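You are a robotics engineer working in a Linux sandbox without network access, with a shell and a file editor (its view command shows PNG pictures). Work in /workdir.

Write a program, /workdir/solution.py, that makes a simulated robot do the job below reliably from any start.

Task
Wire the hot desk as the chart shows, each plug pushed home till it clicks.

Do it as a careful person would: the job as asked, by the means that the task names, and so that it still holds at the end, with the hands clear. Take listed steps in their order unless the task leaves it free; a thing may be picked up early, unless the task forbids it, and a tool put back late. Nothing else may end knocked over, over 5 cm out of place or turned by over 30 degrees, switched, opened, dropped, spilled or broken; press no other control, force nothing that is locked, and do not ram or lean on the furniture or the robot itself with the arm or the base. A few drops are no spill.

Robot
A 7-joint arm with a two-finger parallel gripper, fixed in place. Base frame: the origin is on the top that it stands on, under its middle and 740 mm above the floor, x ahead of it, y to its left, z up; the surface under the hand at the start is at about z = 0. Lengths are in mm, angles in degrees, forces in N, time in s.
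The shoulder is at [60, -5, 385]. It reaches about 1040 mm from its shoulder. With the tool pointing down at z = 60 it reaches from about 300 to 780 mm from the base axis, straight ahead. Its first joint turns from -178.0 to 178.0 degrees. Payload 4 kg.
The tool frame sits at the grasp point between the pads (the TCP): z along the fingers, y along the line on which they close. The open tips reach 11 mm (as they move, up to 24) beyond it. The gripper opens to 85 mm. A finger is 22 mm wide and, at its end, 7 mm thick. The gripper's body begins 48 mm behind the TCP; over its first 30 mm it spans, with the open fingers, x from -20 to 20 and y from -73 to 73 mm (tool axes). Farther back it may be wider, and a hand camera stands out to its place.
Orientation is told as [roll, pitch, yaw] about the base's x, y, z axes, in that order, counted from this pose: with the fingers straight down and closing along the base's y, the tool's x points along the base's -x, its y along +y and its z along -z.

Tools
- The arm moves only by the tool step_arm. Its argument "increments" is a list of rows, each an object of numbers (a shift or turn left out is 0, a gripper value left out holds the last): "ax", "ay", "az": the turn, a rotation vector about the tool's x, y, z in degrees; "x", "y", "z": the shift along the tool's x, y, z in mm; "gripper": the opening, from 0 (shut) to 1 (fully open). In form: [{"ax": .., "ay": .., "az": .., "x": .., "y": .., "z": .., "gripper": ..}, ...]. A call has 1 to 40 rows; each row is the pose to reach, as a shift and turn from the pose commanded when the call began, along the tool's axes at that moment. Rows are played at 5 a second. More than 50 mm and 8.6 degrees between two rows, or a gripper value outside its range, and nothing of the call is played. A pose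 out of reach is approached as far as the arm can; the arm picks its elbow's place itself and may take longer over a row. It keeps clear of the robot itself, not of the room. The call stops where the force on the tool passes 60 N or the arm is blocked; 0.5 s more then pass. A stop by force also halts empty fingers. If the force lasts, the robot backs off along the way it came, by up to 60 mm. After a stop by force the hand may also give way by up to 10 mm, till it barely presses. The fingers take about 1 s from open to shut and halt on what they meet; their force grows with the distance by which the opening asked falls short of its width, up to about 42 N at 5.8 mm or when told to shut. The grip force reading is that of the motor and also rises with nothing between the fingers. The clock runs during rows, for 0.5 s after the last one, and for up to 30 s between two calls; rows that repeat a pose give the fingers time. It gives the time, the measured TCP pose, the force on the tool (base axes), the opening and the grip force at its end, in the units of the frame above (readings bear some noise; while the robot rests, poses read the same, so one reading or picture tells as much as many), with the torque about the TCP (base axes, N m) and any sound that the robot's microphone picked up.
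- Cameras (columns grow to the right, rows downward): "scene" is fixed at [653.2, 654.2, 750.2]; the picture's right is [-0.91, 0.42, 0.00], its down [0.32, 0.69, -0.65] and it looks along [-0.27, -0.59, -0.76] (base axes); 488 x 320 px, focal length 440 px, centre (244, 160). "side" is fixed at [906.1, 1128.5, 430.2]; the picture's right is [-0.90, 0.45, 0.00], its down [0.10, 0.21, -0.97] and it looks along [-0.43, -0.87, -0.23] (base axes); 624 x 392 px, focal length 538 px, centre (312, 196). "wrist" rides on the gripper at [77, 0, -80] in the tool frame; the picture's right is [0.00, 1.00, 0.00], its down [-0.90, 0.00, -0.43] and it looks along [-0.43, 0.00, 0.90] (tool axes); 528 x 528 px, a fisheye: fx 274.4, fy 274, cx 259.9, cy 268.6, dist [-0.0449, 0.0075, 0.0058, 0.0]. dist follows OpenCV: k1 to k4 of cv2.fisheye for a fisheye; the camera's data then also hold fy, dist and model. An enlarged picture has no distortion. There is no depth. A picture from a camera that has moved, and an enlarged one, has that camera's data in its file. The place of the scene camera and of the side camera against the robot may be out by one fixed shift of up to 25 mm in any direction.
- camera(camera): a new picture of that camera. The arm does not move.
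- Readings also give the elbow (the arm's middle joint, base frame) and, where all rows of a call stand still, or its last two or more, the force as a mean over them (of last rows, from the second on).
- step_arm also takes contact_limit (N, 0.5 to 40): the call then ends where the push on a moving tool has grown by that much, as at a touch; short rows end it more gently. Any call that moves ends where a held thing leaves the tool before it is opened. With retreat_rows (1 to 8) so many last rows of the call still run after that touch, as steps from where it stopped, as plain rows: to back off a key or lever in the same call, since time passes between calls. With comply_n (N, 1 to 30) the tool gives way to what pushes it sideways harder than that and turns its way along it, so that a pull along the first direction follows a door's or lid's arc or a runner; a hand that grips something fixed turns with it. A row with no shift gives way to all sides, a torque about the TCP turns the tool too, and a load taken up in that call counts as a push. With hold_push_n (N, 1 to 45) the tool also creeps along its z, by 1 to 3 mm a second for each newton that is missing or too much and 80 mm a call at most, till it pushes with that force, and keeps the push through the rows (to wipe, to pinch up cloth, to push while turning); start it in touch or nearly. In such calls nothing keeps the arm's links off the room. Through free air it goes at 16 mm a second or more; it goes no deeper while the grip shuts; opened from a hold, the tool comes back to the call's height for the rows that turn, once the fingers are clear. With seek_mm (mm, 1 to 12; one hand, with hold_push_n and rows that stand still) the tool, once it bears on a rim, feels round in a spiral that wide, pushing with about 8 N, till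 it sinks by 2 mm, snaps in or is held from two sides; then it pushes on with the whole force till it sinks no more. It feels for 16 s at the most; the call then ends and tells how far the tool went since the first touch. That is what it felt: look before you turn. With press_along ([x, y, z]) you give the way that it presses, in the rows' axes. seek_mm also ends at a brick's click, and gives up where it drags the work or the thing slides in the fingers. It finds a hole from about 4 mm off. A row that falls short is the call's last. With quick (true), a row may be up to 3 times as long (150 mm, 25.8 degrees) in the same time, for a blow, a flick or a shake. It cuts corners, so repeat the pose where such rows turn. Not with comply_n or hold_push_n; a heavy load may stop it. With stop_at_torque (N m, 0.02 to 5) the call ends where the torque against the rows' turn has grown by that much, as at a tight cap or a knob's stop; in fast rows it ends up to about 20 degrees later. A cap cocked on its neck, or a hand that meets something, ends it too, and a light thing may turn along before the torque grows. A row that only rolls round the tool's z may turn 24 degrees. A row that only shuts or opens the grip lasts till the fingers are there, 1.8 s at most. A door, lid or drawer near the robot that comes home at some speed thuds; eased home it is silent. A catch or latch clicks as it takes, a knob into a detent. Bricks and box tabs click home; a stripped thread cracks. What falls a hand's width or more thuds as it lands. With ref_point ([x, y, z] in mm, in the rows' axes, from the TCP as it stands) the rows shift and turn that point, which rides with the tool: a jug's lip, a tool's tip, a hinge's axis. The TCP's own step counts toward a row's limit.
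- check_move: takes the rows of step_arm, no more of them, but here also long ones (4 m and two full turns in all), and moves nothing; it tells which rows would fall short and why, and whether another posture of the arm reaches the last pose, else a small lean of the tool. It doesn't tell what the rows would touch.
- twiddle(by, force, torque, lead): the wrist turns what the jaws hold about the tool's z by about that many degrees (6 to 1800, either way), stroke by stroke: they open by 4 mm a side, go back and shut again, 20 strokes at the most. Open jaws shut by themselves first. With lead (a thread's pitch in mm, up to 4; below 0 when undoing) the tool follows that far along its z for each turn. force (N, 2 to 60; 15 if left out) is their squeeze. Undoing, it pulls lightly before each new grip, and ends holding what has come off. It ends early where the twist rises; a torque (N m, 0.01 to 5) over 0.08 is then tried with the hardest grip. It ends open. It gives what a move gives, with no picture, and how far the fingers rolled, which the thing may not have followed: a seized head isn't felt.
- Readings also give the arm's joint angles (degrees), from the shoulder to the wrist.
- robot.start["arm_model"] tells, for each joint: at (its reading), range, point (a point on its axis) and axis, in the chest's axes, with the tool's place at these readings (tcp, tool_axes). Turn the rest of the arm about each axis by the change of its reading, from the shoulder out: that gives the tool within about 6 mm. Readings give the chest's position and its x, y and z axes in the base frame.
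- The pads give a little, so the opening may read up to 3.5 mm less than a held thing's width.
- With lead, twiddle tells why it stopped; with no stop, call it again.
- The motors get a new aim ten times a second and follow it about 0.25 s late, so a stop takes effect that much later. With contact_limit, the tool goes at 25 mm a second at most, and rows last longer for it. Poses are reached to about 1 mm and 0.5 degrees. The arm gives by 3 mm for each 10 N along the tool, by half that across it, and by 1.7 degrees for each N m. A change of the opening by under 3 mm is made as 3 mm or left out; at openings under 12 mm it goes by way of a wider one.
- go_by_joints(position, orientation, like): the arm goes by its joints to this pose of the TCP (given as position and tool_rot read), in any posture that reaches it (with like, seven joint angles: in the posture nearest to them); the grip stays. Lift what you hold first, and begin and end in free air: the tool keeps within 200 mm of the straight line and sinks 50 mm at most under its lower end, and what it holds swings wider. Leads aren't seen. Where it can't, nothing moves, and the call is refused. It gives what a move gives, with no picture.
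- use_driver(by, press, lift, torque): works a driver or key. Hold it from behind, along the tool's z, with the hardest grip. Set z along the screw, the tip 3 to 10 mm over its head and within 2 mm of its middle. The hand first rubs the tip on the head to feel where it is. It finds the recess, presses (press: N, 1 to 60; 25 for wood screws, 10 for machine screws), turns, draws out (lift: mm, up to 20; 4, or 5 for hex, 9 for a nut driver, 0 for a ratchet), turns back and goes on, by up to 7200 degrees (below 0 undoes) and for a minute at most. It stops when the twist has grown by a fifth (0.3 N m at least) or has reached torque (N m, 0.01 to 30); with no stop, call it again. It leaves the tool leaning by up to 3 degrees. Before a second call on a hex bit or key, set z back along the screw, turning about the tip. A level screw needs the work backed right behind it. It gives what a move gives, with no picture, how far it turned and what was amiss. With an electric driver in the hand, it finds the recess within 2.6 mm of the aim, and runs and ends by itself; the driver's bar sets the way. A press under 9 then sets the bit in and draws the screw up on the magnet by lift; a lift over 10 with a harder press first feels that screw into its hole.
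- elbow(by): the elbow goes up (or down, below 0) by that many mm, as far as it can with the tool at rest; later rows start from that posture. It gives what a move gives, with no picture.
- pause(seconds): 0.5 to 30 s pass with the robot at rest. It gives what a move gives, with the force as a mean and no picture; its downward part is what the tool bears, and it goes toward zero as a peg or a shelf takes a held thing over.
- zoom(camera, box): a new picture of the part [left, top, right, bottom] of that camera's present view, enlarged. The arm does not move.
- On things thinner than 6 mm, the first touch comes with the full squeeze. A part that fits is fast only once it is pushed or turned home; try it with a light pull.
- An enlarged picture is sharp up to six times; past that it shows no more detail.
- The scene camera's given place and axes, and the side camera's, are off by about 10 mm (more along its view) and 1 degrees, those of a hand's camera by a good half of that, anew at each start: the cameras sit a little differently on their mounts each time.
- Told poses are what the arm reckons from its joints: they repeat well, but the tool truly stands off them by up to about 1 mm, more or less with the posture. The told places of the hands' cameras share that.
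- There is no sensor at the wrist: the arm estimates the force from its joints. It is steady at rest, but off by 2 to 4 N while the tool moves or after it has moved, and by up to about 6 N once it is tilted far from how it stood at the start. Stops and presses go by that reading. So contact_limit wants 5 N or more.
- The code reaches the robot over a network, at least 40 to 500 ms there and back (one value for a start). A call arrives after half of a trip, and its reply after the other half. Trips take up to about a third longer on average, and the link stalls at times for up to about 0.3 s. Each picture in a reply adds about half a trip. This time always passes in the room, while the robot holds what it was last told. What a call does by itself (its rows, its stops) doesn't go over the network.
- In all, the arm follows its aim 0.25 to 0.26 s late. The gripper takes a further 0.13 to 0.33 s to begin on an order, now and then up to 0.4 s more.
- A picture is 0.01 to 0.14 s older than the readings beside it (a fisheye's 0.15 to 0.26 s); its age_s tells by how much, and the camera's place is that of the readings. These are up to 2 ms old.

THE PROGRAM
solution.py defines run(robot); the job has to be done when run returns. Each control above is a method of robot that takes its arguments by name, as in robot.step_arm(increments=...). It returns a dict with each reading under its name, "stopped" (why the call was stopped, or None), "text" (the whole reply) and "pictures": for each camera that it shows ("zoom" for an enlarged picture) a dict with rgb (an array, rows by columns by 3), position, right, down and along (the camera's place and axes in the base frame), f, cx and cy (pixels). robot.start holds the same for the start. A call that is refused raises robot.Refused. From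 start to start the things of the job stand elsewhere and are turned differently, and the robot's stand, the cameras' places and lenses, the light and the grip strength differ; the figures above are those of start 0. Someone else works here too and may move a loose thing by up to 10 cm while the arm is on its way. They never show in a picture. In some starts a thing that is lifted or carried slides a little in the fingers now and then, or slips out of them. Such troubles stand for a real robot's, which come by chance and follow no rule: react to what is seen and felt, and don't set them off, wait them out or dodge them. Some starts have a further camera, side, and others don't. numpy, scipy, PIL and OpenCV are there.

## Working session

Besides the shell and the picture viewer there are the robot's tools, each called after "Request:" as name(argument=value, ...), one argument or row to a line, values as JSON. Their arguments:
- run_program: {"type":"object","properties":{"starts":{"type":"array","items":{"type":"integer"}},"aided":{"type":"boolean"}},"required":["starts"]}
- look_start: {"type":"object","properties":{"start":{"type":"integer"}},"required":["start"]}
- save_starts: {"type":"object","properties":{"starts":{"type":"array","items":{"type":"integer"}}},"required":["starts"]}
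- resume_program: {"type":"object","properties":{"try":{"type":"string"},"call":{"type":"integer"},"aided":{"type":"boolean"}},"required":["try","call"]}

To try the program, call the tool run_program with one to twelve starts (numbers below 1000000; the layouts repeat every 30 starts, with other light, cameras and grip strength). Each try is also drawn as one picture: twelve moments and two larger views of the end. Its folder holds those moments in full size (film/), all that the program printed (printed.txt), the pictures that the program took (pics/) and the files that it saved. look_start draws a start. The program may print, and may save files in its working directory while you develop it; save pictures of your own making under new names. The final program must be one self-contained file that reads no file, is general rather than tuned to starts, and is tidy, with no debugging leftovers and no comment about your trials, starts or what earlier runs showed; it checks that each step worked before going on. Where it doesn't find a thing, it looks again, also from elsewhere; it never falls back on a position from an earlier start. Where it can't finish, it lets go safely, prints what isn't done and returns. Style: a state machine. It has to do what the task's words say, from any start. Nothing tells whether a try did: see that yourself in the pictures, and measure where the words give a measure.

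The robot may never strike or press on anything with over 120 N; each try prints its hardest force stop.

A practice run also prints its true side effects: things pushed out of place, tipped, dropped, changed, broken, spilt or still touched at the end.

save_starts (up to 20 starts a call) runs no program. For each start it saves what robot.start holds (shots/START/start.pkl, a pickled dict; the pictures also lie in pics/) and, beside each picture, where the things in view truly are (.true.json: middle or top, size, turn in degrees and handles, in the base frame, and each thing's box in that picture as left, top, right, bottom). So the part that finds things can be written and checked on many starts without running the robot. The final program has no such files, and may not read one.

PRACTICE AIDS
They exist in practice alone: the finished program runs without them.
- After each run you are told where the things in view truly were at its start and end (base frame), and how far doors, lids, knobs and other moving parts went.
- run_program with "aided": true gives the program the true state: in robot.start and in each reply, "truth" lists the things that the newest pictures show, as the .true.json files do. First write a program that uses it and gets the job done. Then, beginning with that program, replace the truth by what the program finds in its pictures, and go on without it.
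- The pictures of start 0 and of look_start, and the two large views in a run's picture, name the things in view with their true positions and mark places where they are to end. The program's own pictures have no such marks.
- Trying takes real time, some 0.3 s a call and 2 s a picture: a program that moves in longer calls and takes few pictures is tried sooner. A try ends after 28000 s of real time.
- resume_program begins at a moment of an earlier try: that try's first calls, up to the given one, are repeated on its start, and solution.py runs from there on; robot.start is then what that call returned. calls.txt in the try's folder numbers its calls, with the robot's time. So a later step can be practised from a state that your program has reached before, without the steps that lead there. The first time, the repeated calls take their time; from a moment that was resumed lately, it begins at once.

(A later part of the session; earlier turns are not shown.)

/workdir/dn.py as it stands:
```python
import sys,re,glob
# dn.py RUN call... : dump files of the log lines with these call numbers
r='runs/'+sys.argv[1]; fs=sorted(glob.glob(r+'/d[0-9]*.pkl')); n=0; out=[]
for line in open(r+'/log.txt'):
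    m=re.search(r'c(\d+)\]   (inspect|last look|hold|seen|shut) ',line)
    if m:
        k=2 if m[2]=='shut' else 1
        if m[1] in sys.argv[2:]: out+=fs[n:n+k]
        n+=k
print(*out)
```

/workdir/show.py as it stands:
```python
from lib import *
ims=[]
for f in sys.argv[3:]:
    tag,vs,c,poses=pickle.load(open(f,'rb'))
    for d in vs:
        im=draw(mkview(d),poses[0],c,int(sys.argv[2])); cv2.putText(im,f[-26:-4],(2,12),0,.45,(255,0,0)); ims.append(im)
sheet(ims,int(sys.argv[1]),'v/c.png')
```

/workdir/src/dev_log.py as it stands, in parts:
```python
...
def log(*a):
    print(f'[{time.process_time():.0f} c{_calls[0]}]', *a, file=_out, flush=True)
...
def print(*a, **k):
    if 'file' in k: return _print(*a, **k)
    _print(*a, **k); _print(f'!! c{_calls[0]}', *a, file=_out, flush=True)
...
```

Request:
run_program(
  starts=[240,241,242,243,244,245,247,249,250,251,252,257],
)

```text
start 240: the program ran to its end; ended at 1160 s after 592 calls; force stops 0; side effects: none; picture: runs/039_start240/film.png
truly, at the start (base frame, mm): blue lead middle [346.0, 177.0, 4.0]; blue plug middle [464.0, 339.0, 7.0], turned -42.0 degrees; blue plug middle [229.0, 15.0, 7.0], turned 138.0 degrees; white lead middle [369.0, 186.0, 2.0]; white plug middle [540.0, 286.0, 5.0], turned -54.0 degrees; white plug middle [202.0, 82.0, 5.0], turned 132.0 degrees; yellow lead middle [311.0, -13.0, 3.0]; yellow plug middle [416.0, 160.0, 7.0], turned -31.0 degrees; yellow plug middle [207.0, -187.0, 7.0], turned 149.0 degrees; black lead middle [469.0, 100.0, 3.0]; black plug middle [598.0, 254.0, 6.0], turned -40.0 degrees; black plug middle [340.0, -54.0, 6.0], turned 140.0 degrees; wiring chart middle [678.0, -80.0, 140.0], turned -137.0 degrees
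truly, at the end (base frame, mm): blue lead middle [567.0, 53.0, 139.0]; blue plug middle [622.0, 148.0, 44.0], turned 45.0 degrees; blue plug middle [495.0, 21.0, 51.0], turned 45.0 degrees; white lead middle [675.0, 151.0, 133.0]; white plug middle [707.0, 233.0, 38.0], turned 45.0 degrees; white plug middle [591.0, 117.0, 45.0], turned 45.0 degrees; yellow lead middle [432.0, -102.0, 134.0]; yellow plug middle [460.0, -14.0, 52.0], turned 45.0 degrees; yellow plug middle [352.0, -122.0, 42.0], turned 45.0 degrees; black lead middle [627.0, 85.0, 69.0]; black plug middle [654.0, 180.0, 45.0], turned -45.0 degrees; black plug middle [530.0, 56.0, 53.0], turned 45.0 degrees
All plugs are home.

start 241: the program ran to its end; ended at 3014 s after 1556 calls; force stops 0; side effects: none; picture: runs/039_start241/film.png
truly, at the start (base frame, mm): blue lead middle [496.0, 217.0, 3.0]; blue plug middle [297.0, 255.0, 7.0], turned 79.0 degrees; blue plug middle [694.0, 178.0, 7.0], turned -101.0 degrees; white lead middle [464.0, 267.0, 2.0]; white plug middle [267.0, 305.0, 5.0], turned 79.0 degrees; white plug middle [661.0, 228.0, 5.0], turned -101.0 degrees; yellow lead middle [718.0, 301.0, 3.0]; yellow plug middle [518.0, 265.0, 7.0], turned 99.0 degrees; yellow plug middle [916.0, 339.0, 7.0], turned -79.0 degrees; black lead middle [585.0, 313.0, 3.0]; black plug middle [384.0, 322.0, 6.0], turned 88.0 degrees; black plug middle [785.0, 301.0, 7.0], turned -95.0 degrees; axle plate middle [95.0, 440.0, 14.0], turned 90.0 degrees; plate rest middle [95.0, 395.0, 5.0], turned 0.0 degrees; axle plate middle [95.0, 350.0, 14.0], turned 90.0 degrees; wiring chart middle [526.0, 581.0, 140.0], turned -3.0 degrees
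truly, at the end (base frame, mm): blue lead middle [522.0, 420.0, 75.0]; blue plug middle [405.0, 384.0, 44.0], turned -180.0 degrees; blue plug middle [585.0, 385.0, 52.0], turned 180.0 degrees; white lead middle [362.0, 398.0, 78.0]; white plug middle [285.0, 385.0, 38.0], turned 0.0 degrees; white plug middle [449.0, 385.0, 46.0], turned 1.0 degrees; yellow lead middle [751.0, 362.0, 64.0]; yellow plug middle [787.0, 385.0, 42.0], turned 180.0 degrees; yellow plug middle [636.0, 385.0, 53.0], turned -180.0 degrees; black lead middle [479.0, 383.0, 69.0]; black plug middle [535.0, 385.0, 53.0], turned 179.0 degrees; black plug middle [360.0, 385.0, 45.0], turned 180.0 degrees
push_home: the white plug does not click into dock USB
insert: the white plug has slipped out
inspect: the white plug cannot be taken as it lies
take: the fingers did not close on the yellow plug alone
inspect: the white plug does not show clearly
The white plug has come loose from light USB.
push_home: the white plug does not click into light USB
inspect: the white plug does not show clearly
All plugs are home.

start 242: the program ran to its end; ended at 1103 s after 573 calls; force stops 0; side effects: none; picture: runs/039_start242/film.png
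truly, at the start (base frame, mm): blue lead middle [328.0, 221.0, 3.0]; blue plug middle [482.0, 352.0, 7.0], turned -50.0 degrees; blue plug middle [173.0, 91.0, 7.0], turned 134.0 degrees; white lead middle [310.0, 253.0, 4.0]; white plug middle [433.0, 409.0, 5.0], turned -47.0 degrees; white plug middle [242.0, 70.0, 5.0], turned 169.0 degrees; yellow lead middle [434.0, 163.0, 3.0]; yellow plug middle [586.0, 297.0, 7.0], turned -49.0 degrees; yellow plug middle [282.0, 28.0, 7.0], turned 132.0 degrees; black lead middle [384.0, 93.0, 3.0]; black plug middle [532.0, 229.0, 6.0], turned -50.0 degrees; black plug middle [244.0, -50.0, 6.0], turned 137.0 degrees; corner brush middle [641.0, 511.0, 11.0], turned 45.0 degrees
truly, at the end (base frame, mm): blue lead middle [533.0, 78.0, 128.0]; blue plug middle [587.0, 184.0, 44.0], turned 45.0 degrees; blue plug middle [460.0, 57.0, 52.0], turned 45.0 degrees; white lead middle [650.0, 174.0, 119.0]; white plug middle [672.0, 269.0, 38.0], turned 45.0 degrees; white plug middle [555.0, 152.0, 46.0], turned 45.0 degrees; yellow lead middle [393.0, -72.0, 114.0]; yellow plug middle [317.0, -86.0, 42.0], turned 45.0 degrees; yellow plug middle [424.0, 21.0, 52.0], turned -135.0 degrees; black lead middle [524.0, 133.0, 67.0]; black plug middle [495.0, 92.0, 53.0], turned 45.0 degrees; black plug middle [619.0, 215.0, 45.0], turned 45.0 degrees; wiring chart middle [612.0, -17.0, 140.0], turned -140.0 degrees
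take: the white plug does not come up
All plugs are home.

start 243: the program ran to its end; ended at 1601 s after 721 calls; force stops 0; side effects: none; picture: runs/039_start243/film.png
truly, at the start (base frame, mm): blue lead middle [341.0, 127.0, 3.0]; blue plug middle [478.0, 276.0, 7.0], turned -42.0 degrees; blue plug middle [205.0, -23.0, 7.0], turned 138.0 degrees; white lead middle [308.0, 178.0, 2.0]; white plug middle [442.0, 328.0, 5.0], turned -42.0 degrees; white plug middle [175.0, 28.0, 5.0], turned 138.0 degrees; yellow lead middle [361.0, 30.0, 3.0]; yellow plug middle [477.0, 196.0, 7.0], turned -35.0 degrees; yellow plug middle [244.0, -136.0, 7.0], turned 145.0 degrees; black lead middle [447.0, 84.0, 4.0]; black plug middle [605.0, 207.0, 6.0], turned -49.0 degrees; black plug middle [275.0, -21.0, 6.0], turned 116.0 degrees; wiring chart middle [699.0, -67.0, 140.0], turned -139.0 degrees
truly, at the end (base frame, mm): blue lead middle [567.0, 49.0, 135.0]; blue plug middle [622.0, 149.0, 44.0], turned 45.0 degrees; blue plug middle [495.0, 21.0, 52.0], turned 45.0 degrees; white lead middle [678.0, 143.0, 126.0]; white plug middle [707.0, 233.0, 38.0], turned 45.0 degrees; white plug middle [591.0, 117.0, 46.0], turned 45.0 degrees; yellow lead middle [402.0, -82.0, 80.0]; yellow plug middle [460.0, -14.0, 52.0], turned -135.0 degrees; yellow plug middle [352.0, -122.0, 42.0], turned 45.0 degrees; black lead middle [623.0, 86.0, 133.0]; black plug middle [654.0, 180.0, 45.0], turned 44.0 degrees; black plug middle [530.0, 56.0, 53.0], turned 45.0 degrees
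push_home: the black plug does not click into dock POWER
push_home: the white plug does not click into light USB
All plugs are home.

start 244: the program ran to its end; ended at 1290 s after 703 calls; force stops 0; side effects: none; picture: runs/039_start244/film.png
truly, at the start (base frame, mm): blue lead middle [596.0, 151.0, 3.0]; blue plug middle [395.0, 181.0, 7.0], turned 82.0 degrees; blue plug middle [796.0, 121.0, 7.0], turned -98.0 degrees; white lead middle [500.0, 279.0, 3.0]; white plug middle [308.0, 323.0, 5.0], turned 88.0 degrees; white plug middle [686.0, 206.0, 6.0], turned -114.0 degrees; yellow lead middle [701.0, 238.0, 3.0]; yellow plug middle [499.0, 242.0, 7.0], turned 89.0 degrees; yellow plug middle [904.0, 234.0, 7.0], turned -91.0 degrees; black lead middle [579.0, 296.0, 4.0]; black plug middle [380.0, 283.0, 6.0], turned 98.0 degrees; black plug middle [779.0, 295.0, 6.0], turned -90.0 degrees
truly, at the end (base frame, mm): blue lead middle [528.0, 396.0, 105.0]; blue plug middle [405.0, 385.0, 44.0], turned 180.0 degrees; blue plug middle [585.0, 385.0, 52.0], turned -180.0 degrees; white lead middle [338.0, 420.0, 110.0]; white plug middle [450.0, 385.0, 46.0], turned 0.0 degrees; white plug middle [285.0, 385.0, 38.0], turned 0.0 degrees; yellow lead middle [714.0, 435.0, 128.0]; yellow plug middle [635.0, 386.0, 52.0], turned -180.0 degrees; yellow plug middle [787.0, 385.0, 42.0], turned 180.0 degrees; black lead middle [449.0, 444.0, 104.0]; black plug middle [360.0, 385.0, 45.0], turned 89.0 degrees; black plug middle [535.0, 385.0, 53.0], turned -180.0 degrees
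All plugs are home.

start 245: the program ran to its end; ended at 4070 s after 2075 calls; force stops 0; side effects: none; picture: runs/039_start245/film.png
truly, at the start (base frame, mm): blue lead middle [560.0, 111.0, 3.0]; blue plug middle [358.0, 102.0, 7.0], turned 92.0 degrees; blue plug middle [762.0, 119.0, 7.0], turned -88.0 degrees; white lead middle [501.0, 218.0, 2.0]; white plug middle [301.0, 228.0, 5.0], turned 87.0 degrees; white plug middle [701.0, 207.0, 5.0], turned -93.0 degrees; yellow lead middle [704.0, 242.0, 3.0]; yellow plug middle [503.0, 263.0, 7.0], turned 84.0 degrees; yellow plug middle [905.0, 220.0, 7.0], turned -96.0 degrees; black lead middle [683.0, 318.0, 3.0]; black plug middle [482.0, 326.0, 6.0], turned 88.0 degrees; black plug middle [883.0, 310.0, 6.0], turned -92.0 degrees
truly, at the end (base frame, mm): blue lead middle [535.0, 356.0, 73.0]; blue plug middle [406.0, 385.0, 45.0], turned -180.0 degrees; blue plug middle [585.0, 384.0, 52.0], turned -180.0 degrees; white lead middle [369.0, 423.0, 130.0]; white plug middle [285.0, 385.0, 38.0], turned 180.0 degrees; white plug middle [450.0, 385.0, 46.0], turned -180.0 degrees; yellow lead middle [678.0, 354.0, 54.0]; yellow plug middle [634.0, 384.0, 52.0], turned 0.0 degrees; yellow plug middle [786.0, 385.0, 42.0], turned 0.0 degrees; black lead middle [575.0, 313.0, 45.0]; black plug middle [535.0, 385.0, 53.0], turned 0.0 degrees; black plug middle [611.0, 342.0, 9.0], turned -110.0 degrees
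take: the fingers did not close on the black plug alone
push_home: the black plug does not click into panel POWER
take: the fingers met something beside the black plug
take: the fingers did not close on the black plug alone
inspect: the black plug is no longer there
inspect: the black plug is no longer there
inspect: the black plug is no longer there
insert: something is in the way above phone LINE
The black plug has come loose from panel POWER.
inspect: the black plug is no longer there
inspect: the black plug does not show clearly
push_home: the black plug does not click into panel POWER
inspect: the black plug does not show clearly
inspect: the black plug is no longer there
inspect: the black plug is no longer there
The blue plug has come loose from panel DATA.
inspect: the black plug cannot be taken as it lies
inspect: the black plug does not show clearly
choose: no plug can be taken to its socket
inspect: the black plug is no longer there
inspect: the black plug is no longer there
choose: no plug can be taken to its socket
choose: no plug can be taken to its socket
choose: no plug can be taken to its socket
choose: no plug can be taken to its socket
choose: no plug can be taken to its socket
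choose: no plug can be taken to its socket
choose: no plug can be taken to its socket
choose: no plug can be taken to its socket
choose: no plug can be taken to its socket
choose: no plug can be taken to its socket
choose: no plug can be taken to its socket
Not done: black lead at dock POWER

start 247: the program ran to its end; ended at 1186 s after 624 calls; force stops 0; side effects: none; picture: runs/039_start247/film.png
truly, at the start (base frame, mm): blue lead middle [639.0, 112.0, 3.0]; blue plug middle [447.0, 46.0, 7.0], turned 109.0 degrees; blue plug middle [830.0, 178.0, 7.0], turned -71.0 degrees; white lead middle [478.0, 171.0, 2.0]; white plug middle [286.0, 112.0, 5.0], turned 107.0 degrees; white plug middle [669.0, 230.0, 5.0], turned -73.0 degrees; yellow lead middle [638.0, 255.0, 3.0]; yellow plug middle [435.0, 261.0, 7.0], turned 88.0 degrees; yellow plug middle [840.0, 249.0, 7.0], turned -92.0 degrees; black lead middle [533.0, 295.0, 3.0]; black plug middle [333.0, 303.0, 6.0], turned 88.0 degrees; black plug middle [734.0, 286.0, 6.0], turned -92.0 degrees; wiring chart middle [477.0, 589.0, 140.0], turned -6.0 degrees; axle plate middle [95.0, 440.0, 14.0], turned 90.0 degrees; plate rest middle [95.0, 395.0, 5.0], turned 0.0 degrees; axle plate middle [95.0, 350.0, 14.0], turned 90.0 degrees
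truly, at the end (base frame, mm): blue lead middle [503.0, 444.0, 101.0]; blue plug middle [405.0, 385.0, 44.0], turned -180.0 degrees; blue plug middle [585.0, 385.0, 52.0], turned 178.0 degrees; white lead middle [367.0, 446.0, 77.0]; white plug middle [285.0, 385.0, 38.0], turned -179.0 degrees; white plug middle [451.0, 385.0, 46.0], turned 180.0 degrees; yellow lead middle [709.0, 373.0, 99.0]; yellow plug middle [635.0, 384.0, 52.0], turned 1.0 degrees; yellow plug middle [788.0, 385.0, 42.0], turned 180.0 degrees; black lead middle [441.0, 449.0, 76.0]; black plug middle [360.0, 385.0, 45.0], turned -180.0 degrees; black plug middle [535.0, 385.0, 53.0], turned -179.0 degrees
All plugs are home.

start 249: the program ran to its end; ended at 1342 s after 696 calls; force stops 0; side effects: none; picture: runs/039_start249/film.png
truly, at the start (base frame, mm): blue lead middle [410.0, 266.0, 4.0]; blue plug middle [516.0, 439.0, 7.0], turned -32.0 degrees; blue plug middle [313.0, 88.0, 10.0], turned 156.0 degrees; white lead middle [394.0, 185.0, 2.0]; white plug middle [538.0, 323.0, 5.0], turned -46.0 degrees; white plug middle [235.0, 62.0, 5.0], turned 127.0 degrees; yellow lead middle [324.0, 101.0, 3.0]; yellow plug middle [478.0, 232.0, 7.0], turned -49.0 degrees; yellow plug middle [169.0, -30.0, 7.0], turned 130.0 degrees; black lead middle [383.0, 82.0, 3.0]; black plug middle [536.0, 213.0, 6.0], turned -49.0 degrees; black plug middle [231.0, -48.0, 6.0], turned 131.0 degrees; corner brush middle [641.0, 511.0, 11.0], turned 45.0 degrees; thumb nut middle [693.0, 460.0, 7.0], turned 45.0 degrees
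truly, at the end (base frame, mm): blue lead middle [572.0, 85.0, 81.0]; blue plug middle [460.0, 57.0, 52.0], turned 45.0 degrees; blue plug middle [587.0, 184.0, 44.0], turned 45.0 degrees; white lead middle [654.0, 159.0, 74.0]; white plug middle [672.0, 269.0, 38.0], turned 45.0 degrees; white plug middle [555.0, 152.0, 46.0], turned 45.0 degrees; yellow lead middle [362.0, -35.0, 70.0]; yellow plug middle [425.0, 22.0, 52.0], turned -135.0 degrees; yellow plug middle [316.0, -87.0, 42.0], turned 45.0 degrees; black lead middle [586.0, 160.0, 66.0]; black plug middle [495.0, 92.0, 53.0], turned -135.0 degrees; black plug middle [619.0, 216.0, 45.0], turned 135.0 degrees
take: the fingers did not close on the black plug alone
push_home: the black plug does not click into panel POWER
All plugs are home.

start 250: the program ran to its end; ended at 1202 s after 650 calls; force stops 0; side effects: none; picture: runs/039_start250/film.png
truly, at the start (base frame, mm): blue lead middle [340.0, 164.0, 3.0]; blue plug middle [492.0, 297.0, 7.0], turned -49.0 degrees; blue plug middle [187.0, 31.0, 7.0], turned 131.0 degrees; white lead middle [496.0, 153.0, 2.0]; white plug middle [642.0, 291.0, 5.0], turned -47.0 degrees; white plug middle [350.0, 15.0, 5.0], turned 133.0 degrees; yellow lead middle [384.0, -46.0, 3.0]; yellow plug middle [513.0, 111.0, 7.0], turned -39.0 degrees; yellow plug middle [255.0, -202.0, 7.0], turned 141.0 degrees; black lead middle [503.0, 54.0, 3.0]; black plug middle [638.0, 203.0, 6.0], turned -42.0 degrees; black plug middle [368.0, -94.0, 6.0], turned 138.0 degrees; wiring chart middle [755.0, -83.0, 140.0], turned -140.0 degrees
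truly, at the end (base frame, mm): blue lead middle [598.0, 26.0, 145.0]; blue plug middle [658.0, 113.0, 44.0], turned 45.0 degrees; blue plug middle [530.0, -14.0, 51.0], turned 45.0 degrees; white lead middle [713.0, 110.0, 128.0]; white plug middle [743.0, 198.0, 38.0], turned 45.0 degrees; white plug middle [625.0, 81.0, 46.0], turned 46.0 degrees; yellow lead middle [474.0, -140.0, 127.0]; yellow plug middle [495.0, -50.0, 52.0], turned 45.0 degrees; yellow plug middle [387.0, -158.0, 42.0], turned 45.0 degrees; black lead middle [670.0, 47.0, 70.0]; black plug middle [690.0, 145.0, 45.0], turned -45.0 degrees; black plug middle [566.0, 21.0, 53.0], turned 46.0 degrees
All plugs are home.

start 251: the program ran to its end; ended at 2478 s after 1233 calls; force stops 0; side effects: none; picture: runs/039_start251/film.png
truly, at the start (base frame, mm): blue lead middle [525.0, 249.0, 3.0]; blue plug middle [678.0, 382.0, 7.0], turned -49.0 degrees; blue plug middle [371.0, 118.0, 7.0], turned 131.0 degrees; white lead middle [331.0, 168.0, 2.0]; white plug middle [442.0, 335.0, 5.0], turned -34.0 degrees; white plug middle [220.0, 1.0, 5.0], turned 146.0 degrees; yellow lead middle [338.0, 18.0, 5.0]; yellow plug middle [411.0, 206.0, 8.0], turned -10.0 degrees; yellow plug middle [236.0, -156.0, 7.0], turned 150.0 degrees; black lead middle [435.0, 61.0, 3.0]; black plug middle [573.0, 206.0, 6.0], turned -44.0 degrees; black plug middle [297.0, -85.0, 6.0], turned 137.0 degrees; wiring chart middle [681.0, -50.0, 140.0], turned -138.0 degrees
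truly, at the end (base frame, mm): blue lead middle [583.0, 64.0, 141.0]; blue plug middle [622.0, 149.0, 44.0], turned 45.0 degrees; blue plug middle [495.0, 21.0, 52.0], turned 45.0 degrees; white lead middle [676.0, 147.0, 130.0]; white plug middle [707.0, 234.0, 38.0], turned 47.0 degrees; white plug middle [591.0, 117.0, 46.0], turned 45.0 degrees; yellow lead middle [376.0, -64.0, 54.0]; yellow plug middle [460.0, -14.0, 52.0], turned 45.0 degrees; yellow plug middle [352.0, -122.0, 42.0], turned 45.0 degrees; black lead middle [633.0, 73.0, 94.0]; black plug middle [654.0, 180.0, 45.0], turned -45.0 degrees; black plug middle [530.0, 56.0, 53.0], turned 35.0 degrees
take: the yellow plug does not come up
inspect: the yellow plug does not show clearly
inspect: the yellow plug does not show clearly
inspect: the yellow plug does not show clearly
inspect: the yellow plug is no longer there
inspect: the yellow plug is no longer there
All plugs are home.

start 252: the program ran to its end; ended at 4675 s after 2416 calls; force stops 3, the hardest at 68 N; side effects: none; picture: runs/039_start252/film.png
truly, at the start (base frame, mm): blue lead middle [293.0, 143.0, 3.0]; blue plug middle [443.0, 279.0, 7.0], turned -48.0 degrees; blue plug middle [143.0, 7.0, 7.0], turned 132.0 degrees; white lead middle [403.0, 158.0, 2.0]; white plug middle [534.0, 310.0, 5.0], turned -41.0 degrees; white plug middle [273.0, 5.0, 5.0], turned 139.0 degrees; yellow lead middle [324.0, 10.0, 3.0]; yellow plug middle [467.0, 154.0, 7.0], turned -45.0 degrees; yellow plug middle [181.0, -133.0, 7.0], turned 135.0 degrees; black lead middle [343.0, -23.0, 3.0]; black plug middle [480.0, 122.0, 6.0], turned -43.0 degrees; black plug middle [205.0, -169.0, 6.0], turned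 137.0 degrees
truly, at the end (base frame, mm): blue lead middle [401.0, 9.0, 35.0]; blue plug middle [432.0, 181.0, 7.0], turned 155.0 degrees; blue plug middle [424.0, -49.0, 51.0], turned 45.0 degrees; white lead middle [611.0, 88.0, 79.0]; white plug middle [637.0, 163.0, 38.0], turned 45.0 degrees; white plug middle [520.0, 46.0, 46.0], turned 44.0 degrees; yellow lead middle [458.0, 179.0, 15.0]; yellow plug middle [454.0, 171.0, 13.0], turned -40.0 degrees; yellow plug middle [489.0, 158.0, 8.0], turned -90.0 degrees; black lead middle [519.0, 52.0, 74.0]; black plug middle [584.0, 110.0, 46.0], turned 42.0 degrees; black plug middle [460.0, -14.0, 53.0], turned 45.0 degrees
The black plug has come loose from dock POWER.
take: the yellow plug does not come up
inspect: no free way for the arm
The yellow plug has come loose from phone LINE.
carry: the arm was held up on its way (the force on the tool passed its limit at 61 N (the readings are from after the stop); the commanded pose is now the measured one)
The yellow plug has come loose from panel PHONE.
inspect: the black plug does not show clearly
take: the yellow plug does not come up
inspect: the yellow plug does not show clearly
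take: no free way for the arm
take: no free way for the arm
insert: something is in the way above panel PHONE
take: the fingers met something beside the yellow plug
take: the yellow plug does not come up
inspect: the arm was held up on its way (None)
inspect: the yellow plug does not show clearly
take: the yellow plug has moved
take: the fingers met something beside the yellow plug
take: the fingers met something beside the yellow plug
take: the fingers did not close on the yellow plug alone
inspect: the yellow plug cannot be taken as it lies
take: the fingers did not close on the yellow plug alone
take: the fingers met something beside the yellow plug
take: the fingers met something beside the yellow plug
take: the fingers met something beside the yellow plug
take: the fingers met something beside the yellow plug
take: the fingers met something beside the yellow plug
take: the fingers met something beside the yellow plug
take: the fingers met something beside the yellow plug
inspect: the yellow plug does not show clearly
take: the yellow plug has moved
inspect: the yellow plug does not show clearly
choose: no plug can be taken to its socket
Not done: blue lead at dock DATA, yellow lead at panel PHONE, yellow lead at phone LINE

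start 257: the program ran to its end; ended at 1033 s after 565 calls; force stops 0; side effects: none; picture: runs/039_start257/film.png
truly, at the start (base frame, mm): blue lead middle [535.0, 124.0, 3.0]; blue plug middle [338.0, 79.0, 7.0], turned 103.0 degrees; blue plug middle [733.0, 169.0, 7.0], turned -77.0 degrees; white lead middle [486.0, 235.0, 2.0]; white plug middle [286.0, 246.0, 5.0], turned 87.0 degrees; white plug middle [687.0, 224.0, 5.0], turned -93.0 degrees; yellow lead middle [612.0, 204.0, 3.0]; yellow plug middle [410.0, 215.0, 7.0], turned 88.0 degrees; yellow plug middle [813.0, 180.0, 7.0], turned -100.0 degrees; black lead middle [659.0, 315.0, 3.0]; black plug middle [459.0, 319.0, 6.0], turned 89.0 degrees; black plug middle [860.0, 310.0, 6.0], turned -91.0 degrees; wiring chart middle [519.0, 578.0, 140.0], turned 9.0 degrees; axle plate middle [95.0, 440.0, 14.0], turned 90.0 degrees; plate rest middle [95.0, 395.0, 5.0], turned 0.0 degrees; axle plate middle [95.0, 350.0, 14.0], turned 90.0 degrees
truly, at the end (base frame, mm): blue lead middle [527.0, 394.0, 71.0]; blue plug middle [405.0, 385.0, 44.0], turned -180.0 degrees; blue plug middle [585.0, 385.0, 52.0], turned -180.0 degrees; white lead middle [369.0, 424.0, 130.0]; white plug middle [285.0, 385.0, 38.0], turned 180.0 degrees; white plug middle [450.0, 385.0, 46.0], turned -180.0 degrees; yellow lead middle [703.0, 427.0, 134.0]; yellow plug middle [635.0, 385.0, 52.0], turned -180.0 degrees; yellow plug middle [787.0, 385.0, 42.0], turned 180.0 degrees; black lead middle [491.0, 388.0, 78.0]; black plug middle [535.0, 385.0, 53.0], turned 180.0 degrees; black plug middle [360.0, 385.0, 45.0], turned -180.0 degrees
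All plugs are home.
```

```bash
cd /workdir; cp -r src src_v26; for r in runs/039_*; do grep -n "does not click" $r/log.txt | cut -d: -f1 | while read n; do echo "== $r"; head -$n $r/log.txt | tac | sed '/\]   inspect /q' | tac | grep -v '\] > ' | sed -E 's/^\[[0-9]+ //; s/  +/ /g' | cut -c1-105 | awk '/push /{printf " |%s %s %s", $5,$6,$7; next} {printf "\n%s", $0}'; echo; done; done
```

```text
== runs/039_start241

c210] inspect white 0.96 [ 376.06 -156.92 5.26] -11 [-0.15 -1.18] [[20.0, 20.0], [20.0, 20.0]]
c210] plan ('dock USB', True) [ 0.8 -0.16 -0.58]
c220] last look 0.91 [ 0.07 -0.13 -0. ] [-0.14 0. -0.08]
c225] hold 16.0 0.78 0.5 0 
c235] hold 16.0 0.75 0.4 0 
c237] light dock USB 0.4 [0.55 0.2 ]
c238] firm 0.6
c239] seek 4.2 [-1.4 6.48] 
c240] back 3.8 [-1.03 4.39] |22 0 4.4 |25 0 4.5 |25 3 4.6 |25 -3 4.7 |25 6 5.8 |25 -6 6.7 |31 0 11.6 |31 3 12.7 |31 -3 10.9
!! c250 push_home: the white plug does not click into dock USB
== runs/039_start241

c1411] inspect white light USB 0.84 [ 1.9 0.06 39.76] -178 [-83.33 -6.67] [[20.0, 20.0], [20.0, 20.0]]
c1411] plan ('light USB', True) [-0.12 -0. -0.99]
c1422] last look 0.88 [-0.04 -0.11 0.92] [-0.02 -0.08 0.22] |22 0 7.8 |25 0 7.9 |25 3 7.9 |25 -3 8.2 |25 6 7.9 |25 -6 8.5 |31 0 8.2 |31 3 8.3 |31 -3 8.4
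!! c1434 push_home: the white plug does not click into light USB
== runs/039_start243

c243] inspect black 0.61 [209.14 -87.42 14.16] -114 [-35.23 -4.16] [[20.0, 20.0], [20.0, 20.0]]
c243] plan ('dock POWER', True) [-0.18 -0.29 -0.94]
c252] last look 0.47 [ 0.16 -1.35 0. ] [0.07 0. 2.8 ]
c257] hold 11.9 0.82 1.2 0 
c264] hold 11.9 0.72 1.4 0 
c266] light dock POWER 5.2 [-0.23 -0.92] |22 0 10.0 |25 0 13.5 |25 3 14.2
!! c271 push_home: the black plug does not click into dock POWER
== runs/039_start243

c555] inspect white 0.95 [ 120.2 -254.57 5.3 ] -177 [ 0.04 -2.14] [[20.0, 20.0], [20.0, 20.0]]
c555] plan ('light USB', True) [-0.74 -0.04 -0.67]
c565] last look 1.0 [ 0.76 -0.36 0. ] [-0.12 0.01 -0.09]
c570] hold 15.8 0.8 0.4 0 
c582] hold 15.8 0.77 0.0 0 
c584] light light USB 0.9 [-0.92 -0.12]
c585] firm 1.0
c586] seek 5.1 [ 0.25 -0.81]  |22 0 10.1 |25 0 11.3 |25 3 11.7 |25 -3 10.7 |25 6 12.3 |25 -6 9.8 |31 0 11.0 |31 3 11.9 |31 -3 10.6
!! c596 push_home: the white plug does not click into light USB
== runs/039_start245

c133] inspect black 0.91 [ 561.28 -109.46 6. ] 0 [-0.04 1.36] [[20.0, 20.0], [20.0, 20.0]]
c133] plan ('panel POWER', True) [ 0.82 -0. -0.57]
c142] last look 0.97 [-0.02 0.14 -0.02] [-0.32 -0. 0.08]
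c147] hold 12.0 0.85 0.5 0 
c159] hold 12.0 0.79 0.5 0 
c161] light panel POWER 4.7 [-0.02 -0.38] |22 0 8.0 |25 0 8.3 |25 3 8.8 |25 -3 8.5 |25 6 9.7 |25 -6 9.2 |31 0 13.2 |31 3 14.3
!! c171 push_home: the black plug does not click into panel POWER
== runs/039_start245

c1340] inspect black 0.93 [ 491.51 -132.88 7.39] 41 [-0.18 46.76] [[20.0, 20.0], [20.0, 20.0]]
c1340] plan ('panel POWER', True) [ 0.68 0.46 -0.57]
c1350] last look 0.93 [ 0.09 -0.02 0.25] [ 0.15 -0.02 0. ]
c1356] shut 104 16.8
c1359] hold 16.8 1.0 0.7 -37 
c1372] hold 16.8 0.95 0.9 0 
c1374] light panel POWER 4.9 [-0.61 -1.9 ] |22 0 11.3 |25 0 13.1 |25 3 14.2
!! c1379 push_home: the black plug does not click into panel POWER
== runs/039_start249

c105] inspect black 0.94 [535.87 -87.8 6.01] -4 [-0.66 0.4 ] [[20.0, 20.0], [20.0, 20.0]]
c105] plan ('panel POWER', True) [ 0.81 -0.06 -0.58]
c115] last look 1.0 [ 0.12 -0. -0.02] [-0.01 0. 0.13]
c120] hold 11.8 0.67 0.1 0 
c130] hold 11.8 0.72 0.1 0 
c132] light panel POWER 4.6 [-0.15 -0.59] |22 0 8.2 |25 0 8.3 |25 3 8.4 |25 -3 8.4 |25 6 8.2 |25 -6 8.3 |31 0 8.5 |31 3 8.6 |31 -3 8.8
!! c143 push_home: the black plug does not click into panel POWER
```

```bash
cd /workdir && cat > an8.py <<'E'
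import glob,re,collections
S=collections.defaultdict(list)
for r in sorted(glob.glob('runs/03[479]_*')+glob.glob('runs/04*')):
    L=open(r+'/log.txt').read().split('\n'); cur=None; sock=None; light=None
    for i,l in enumerate(L):
        m=re.search(r"plan \('(.*?)', True\) \[(.*)\]",l)
        if m: sock=m[1]; tz=[float(x) for x in m[2].split()]; light=None
        m=re.search(r'\]   inspect (\w+) (\w+ \w+)?',l)
        if m: standing=bool(re.search(r'inspect \w+ [a-z]+ [A-Z]',l))
        m=re.search(r'light (\w+ \w+) (-?[\d.]+)',l)
        if m and 'inspect' not in l and 'push' not in l and 'plan' not in l and 'seen' not in l: sock=m[1]; light=float(m[2])
        if '> push_home' in l: cur=[]; continue
        if cur is not None:
            m=re.search(r'push (\w+ \w+) (\d+) (-?\d+) (-?[\d.]+)',l)
            if m: cur.append((int(m[2]),int(m[3]),float(m[4])))
            elif '] >' in l or l.startswith('!!'):
                kind='barrel' if 'POWER' in sock else 'usb' if 'USB' in sock else 'mod'
                S[kind+('/st' if standing else '')].append((len(cur),l.startswith('!!'),r[-3:],sock,light,cur)); cur=None
for k,v in S.items():
    print(k,len(v),sorted(collections.Counter('F' if f else str(n) for n,f,*_ in v).items()))
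for n,f,r,s,light,cur in S['barrel']+S['usb']:
    if n>=3 and not f: print(r,s,light,[c[2] for c in cur])
E
python3 an8.py
```

```text
mod/st 55 [('0', 16), ('1', 25), ('2', 2), ('4', 10), ('6', 2)]
mod 104 [('0', 26), ('1', 66), ('2', 1), ('3', 4), ('4', 4), ('5', 1), ('6', 1), ('F', 1)]
barrel 86 [('0', 39), ('1', 40), ('2', 1), ('7', 1), ('F', 5)]
usb 77 [('0', 17), ('1', 48), ('2', 3), ('3', 3), ('4', 1), ('5', 1), ('F', 4)]
barrel/st 3 [('2', 1), ('7', 1), ('8', 1)]
usb/st 1 [('F', 1)]
203 panel POWER 3.4 [8.5, 8.5, 8.6, 8.3, 8.3, 8.1, 9.6]
203 light USB 2.2 [3.5, 3.6, 4.0, 4.1, 11.1]
226 light USB 3.3 [5.7, 6.0, 8.8, 10.6]
241 dock USB 0.2 [4.5, 5.0, 8.8]
250 dock USB 1.7 [5.6, 6.1, 10.7]
251 light USB 1.1 [5.7, 6.1, 11.7]
```

```bash
cd /workdir && sed -n '/c58\]/,/c215\]/p' runs/039_start249/log.txt | grep -v -E 'spot|\] > ' | sed -E 's/^\[[0-9]+ //; s/  +/ /g' | cut -c1-110; sed -n '/c133\]/,/c171 /p' runs/039_start245/log.txt | grep -E 'push |light' | cut -c1-100; python3 show.py 4 400 $(python3 dn.py 039_start249 115 120 130) $(python3 dn.py 039_start245 159)
```

```text
[25 c161]   light panel POWER 4.7 [-0.02 -0.38]
[25 c164]   push panel POWER 22 0 8.0 [] [ 0.12 -0.76]
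[25 c165]   push panel POWER 25 0 8.3 [] [ 0.25 -1.22]
[25 c166]   push panel POWER 25 3 8.8 [] [-0.08 -2.3 ]
[25 c167]   push panel POWER 25 -3 8.5 [] [ 0.31 -0.71]
[25 c168]   push panel POWER 25 6 9.7 [] [ 0.2  -2.43]
[25 c169]   push panel POWER 25 -6 9.2 [] [0.23 0.77]
[25 c170]   push panel POWER 31 0 13.2 [] [ 0.3  -1.19]
[25 c171]   push panel POWER 31 3 14.3 [] [ 0.15 -1.57]
```

View /workdir/v/c.png

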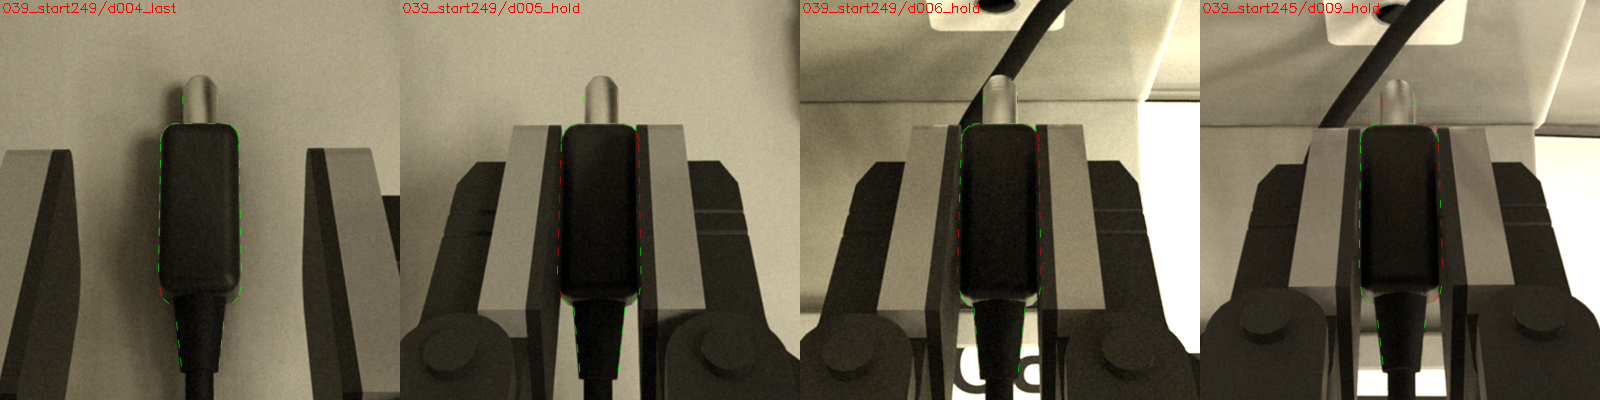

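```bash
cd /workdir && cat >> an8.py <<'E'
import numpy as np
for k in ('barrel','usb','mod','mod/st'):
    print(k,'ok',sorted(collections.Counter(round(l) for n,f,r,s,l,c in S[k] if not f and l is not None).items()),'fail',[(r,l) for n,f,r,s,l,c in S[k] if f])
print([(r,s,l,n) for n,f,r,s,l,c in S['barrel'] if l<6.5 and not f])
E
python3 an8.py | tail -5; python3 show.py 4 400 $(python3 dn.py 039_start241 235) $(python3 dn.py 039_start243 264 582) $(python3 dn.py 039_start245 1372) $(python3 dn.py 037_start216 496) $(python3 dn.py 037_start237 268) $(python3 dn.py 039_start241 1411 1422)
```

```text
barrel ok [(0, 1), (2, 3), (3, 17), (4, 27), (5, 24), (6, 9)] fail [('216', 5.7), ('243', 5.2), ('245', 4.7), ('245', 4.9), ('249', 4.6)]
usb ok [(-3, 1), (-1, 1), (0, 2), (1, 6), (2, 31), (3, 21), (4, 9), (5, 2)] fail [('204', 1.7), ('237', 12.7), ('241', 0.4), ('243', 0.9)]
mod ok [(-1, 2), (0, 4), (1, 1), (2, 1), (3, 4), (4, 15), (5, 5), (6, 9), (7, 33), (8, 28), (9, 1)] fail [('200', 3.5)]
mod/st ok [(0, 2), (1, 1), (4, 10), (5, 5), (6, 6), (7, 10), (8, 16), (9, 3)] fail []
[('198', 'dock POWER', 3.5, 1), ('198', 'panel POWER', 3.8, 1), ('199', 'panel POWER', 5.8, 0), ('199', 'dock POWER', 5.3, 0), ('200', 'dock POWER', 4.9, 1), ('200', 'panel POWER', 1.8, 1), ('200', 'dock POWER', 4.6, 0), ('200', 'dock POWER', 4.9, 0), ('201', 'panel POWER', 3.8, 0), ('201', 'dock POWER', 3.7, 0), ('202', 'panel POWER', 4.7, 0), ('202', 'dock POWER', 5.3, 0), ('203', 'panel POWER', 3.4, 7), ('203', 'dock POWER', 3.0, 1), ('203', 'panel POWER', 2.5, 1), ('204', 'dock POWER', 3.9, 1), ('204', 'panel POWER', 3.5, 1), ('204', 'panel POWER', 3.4, 1), ('204', 'dock POWER', 4.3, 1), ('205', 'panel POWER', 3.5, 1), ('205', 'dock POWER', 2.8, 1), ('206', 'dock POWER', 4.8, 1), ('206', 'panel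 POWER', 5.0, 1), ('207', 'panel POWER', 5.2, 0), ('207', 'dock POWER', 5.4, 0), ('208', 'dock POWER', 3.7, 1), ('208', 'panel POWER', 3.2, 1), ('208', 'dock POWER', 3.6, 1), ('209', 'dock POWER', 4.6, 1), ('209', 'panel POWER', 4.4, 1), ('216', 'panel POWER', 6.0, 0), ('216', 'dock POWER', 6.0, 0), ('218', 'panel POWER', 3.3, 0), ('218', 'dock POWER', 4.3, 0), ('222', 'panel POWER', 5.5, 0), ('222', 'dock POWER', 5.0, 0), ('223', 'dock POWER', 4.3, 0), ('223', 'panel POWER', 5.1, 0), ('224', 'panel POWER', 3.7, 1), ('224', 'dock POWER', 3.6, 1), ('226', 'panel POWER', 3.1, 0), ('226', 'dock POWER', 4.6, 2), ('230', 'panel POWER', 3.2, 0), ('230', 'dock POWER', 4.2, 0), ('233', 'dock POWER', 3.3, 1), ('233', 'panel POWER', 2.8, 1), ('234', 'panel POWER', 3.9, 1), ('234', 'dock POWER', 4.9, 0), ('236', 'panel POWER', 4.6, 1), ('236', 'dock POWER', 3.7, 0), ('237', 'panel POWER', 5.1, 0), ('237', 'dock POWER', 3.2, 0), ('238', 'dock POWER', 5.2, 0), ('238', 'panel POWER', 5.8, 0), ('240', 'panel POWER', 4.3, 1), ('240', 'dock POWER', 5.5, 1), ('241', 'panel POWER', 3.4, 1), ('241', 'dock POWER', 3.0, 1), ('242', 'panel POWER', 2.9, 1), ('242', 'dock POWER', 4.8, 0), ('243', 'dock POWER', 5.9, 0), ('243', 'panel POWER', 5.2, 0), ('244', 'panel POWER', 3.6, 1), ('244', 'dock POWER', 4.1, 1), ('245', 'dock POWER', 4.2, 1), ('245', 'panel POWER', 3.7, 1), ('245', 'dock POWER', 5.1, 0), ('245', 'panel POWER', 6.4, 0), ('247', 'dock POWER', 5.0, 0), ('247', 'panel POWER', 3.1, 0), ('249', 'dock POWER', 4.3, 0), ('249', 'panel POWER', 5.0, 0), ('250', 'panel POWER', 3.3, 0), ('250', 'dock POWER', 3.9, 1), ('251', 'panel POWER', 3.4, 1), ('251', 'dock POWER', 5.6, 1), ('252', 'panel POWER', 3.7, 1), ('252', 'dock POWER', -0.3, 1), ('252', 'dock POWER', 2.2, 0), ('257', 'panel POWER',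 3.9, 1), ('257', 'dock POWER', 5.0, 0)]
```

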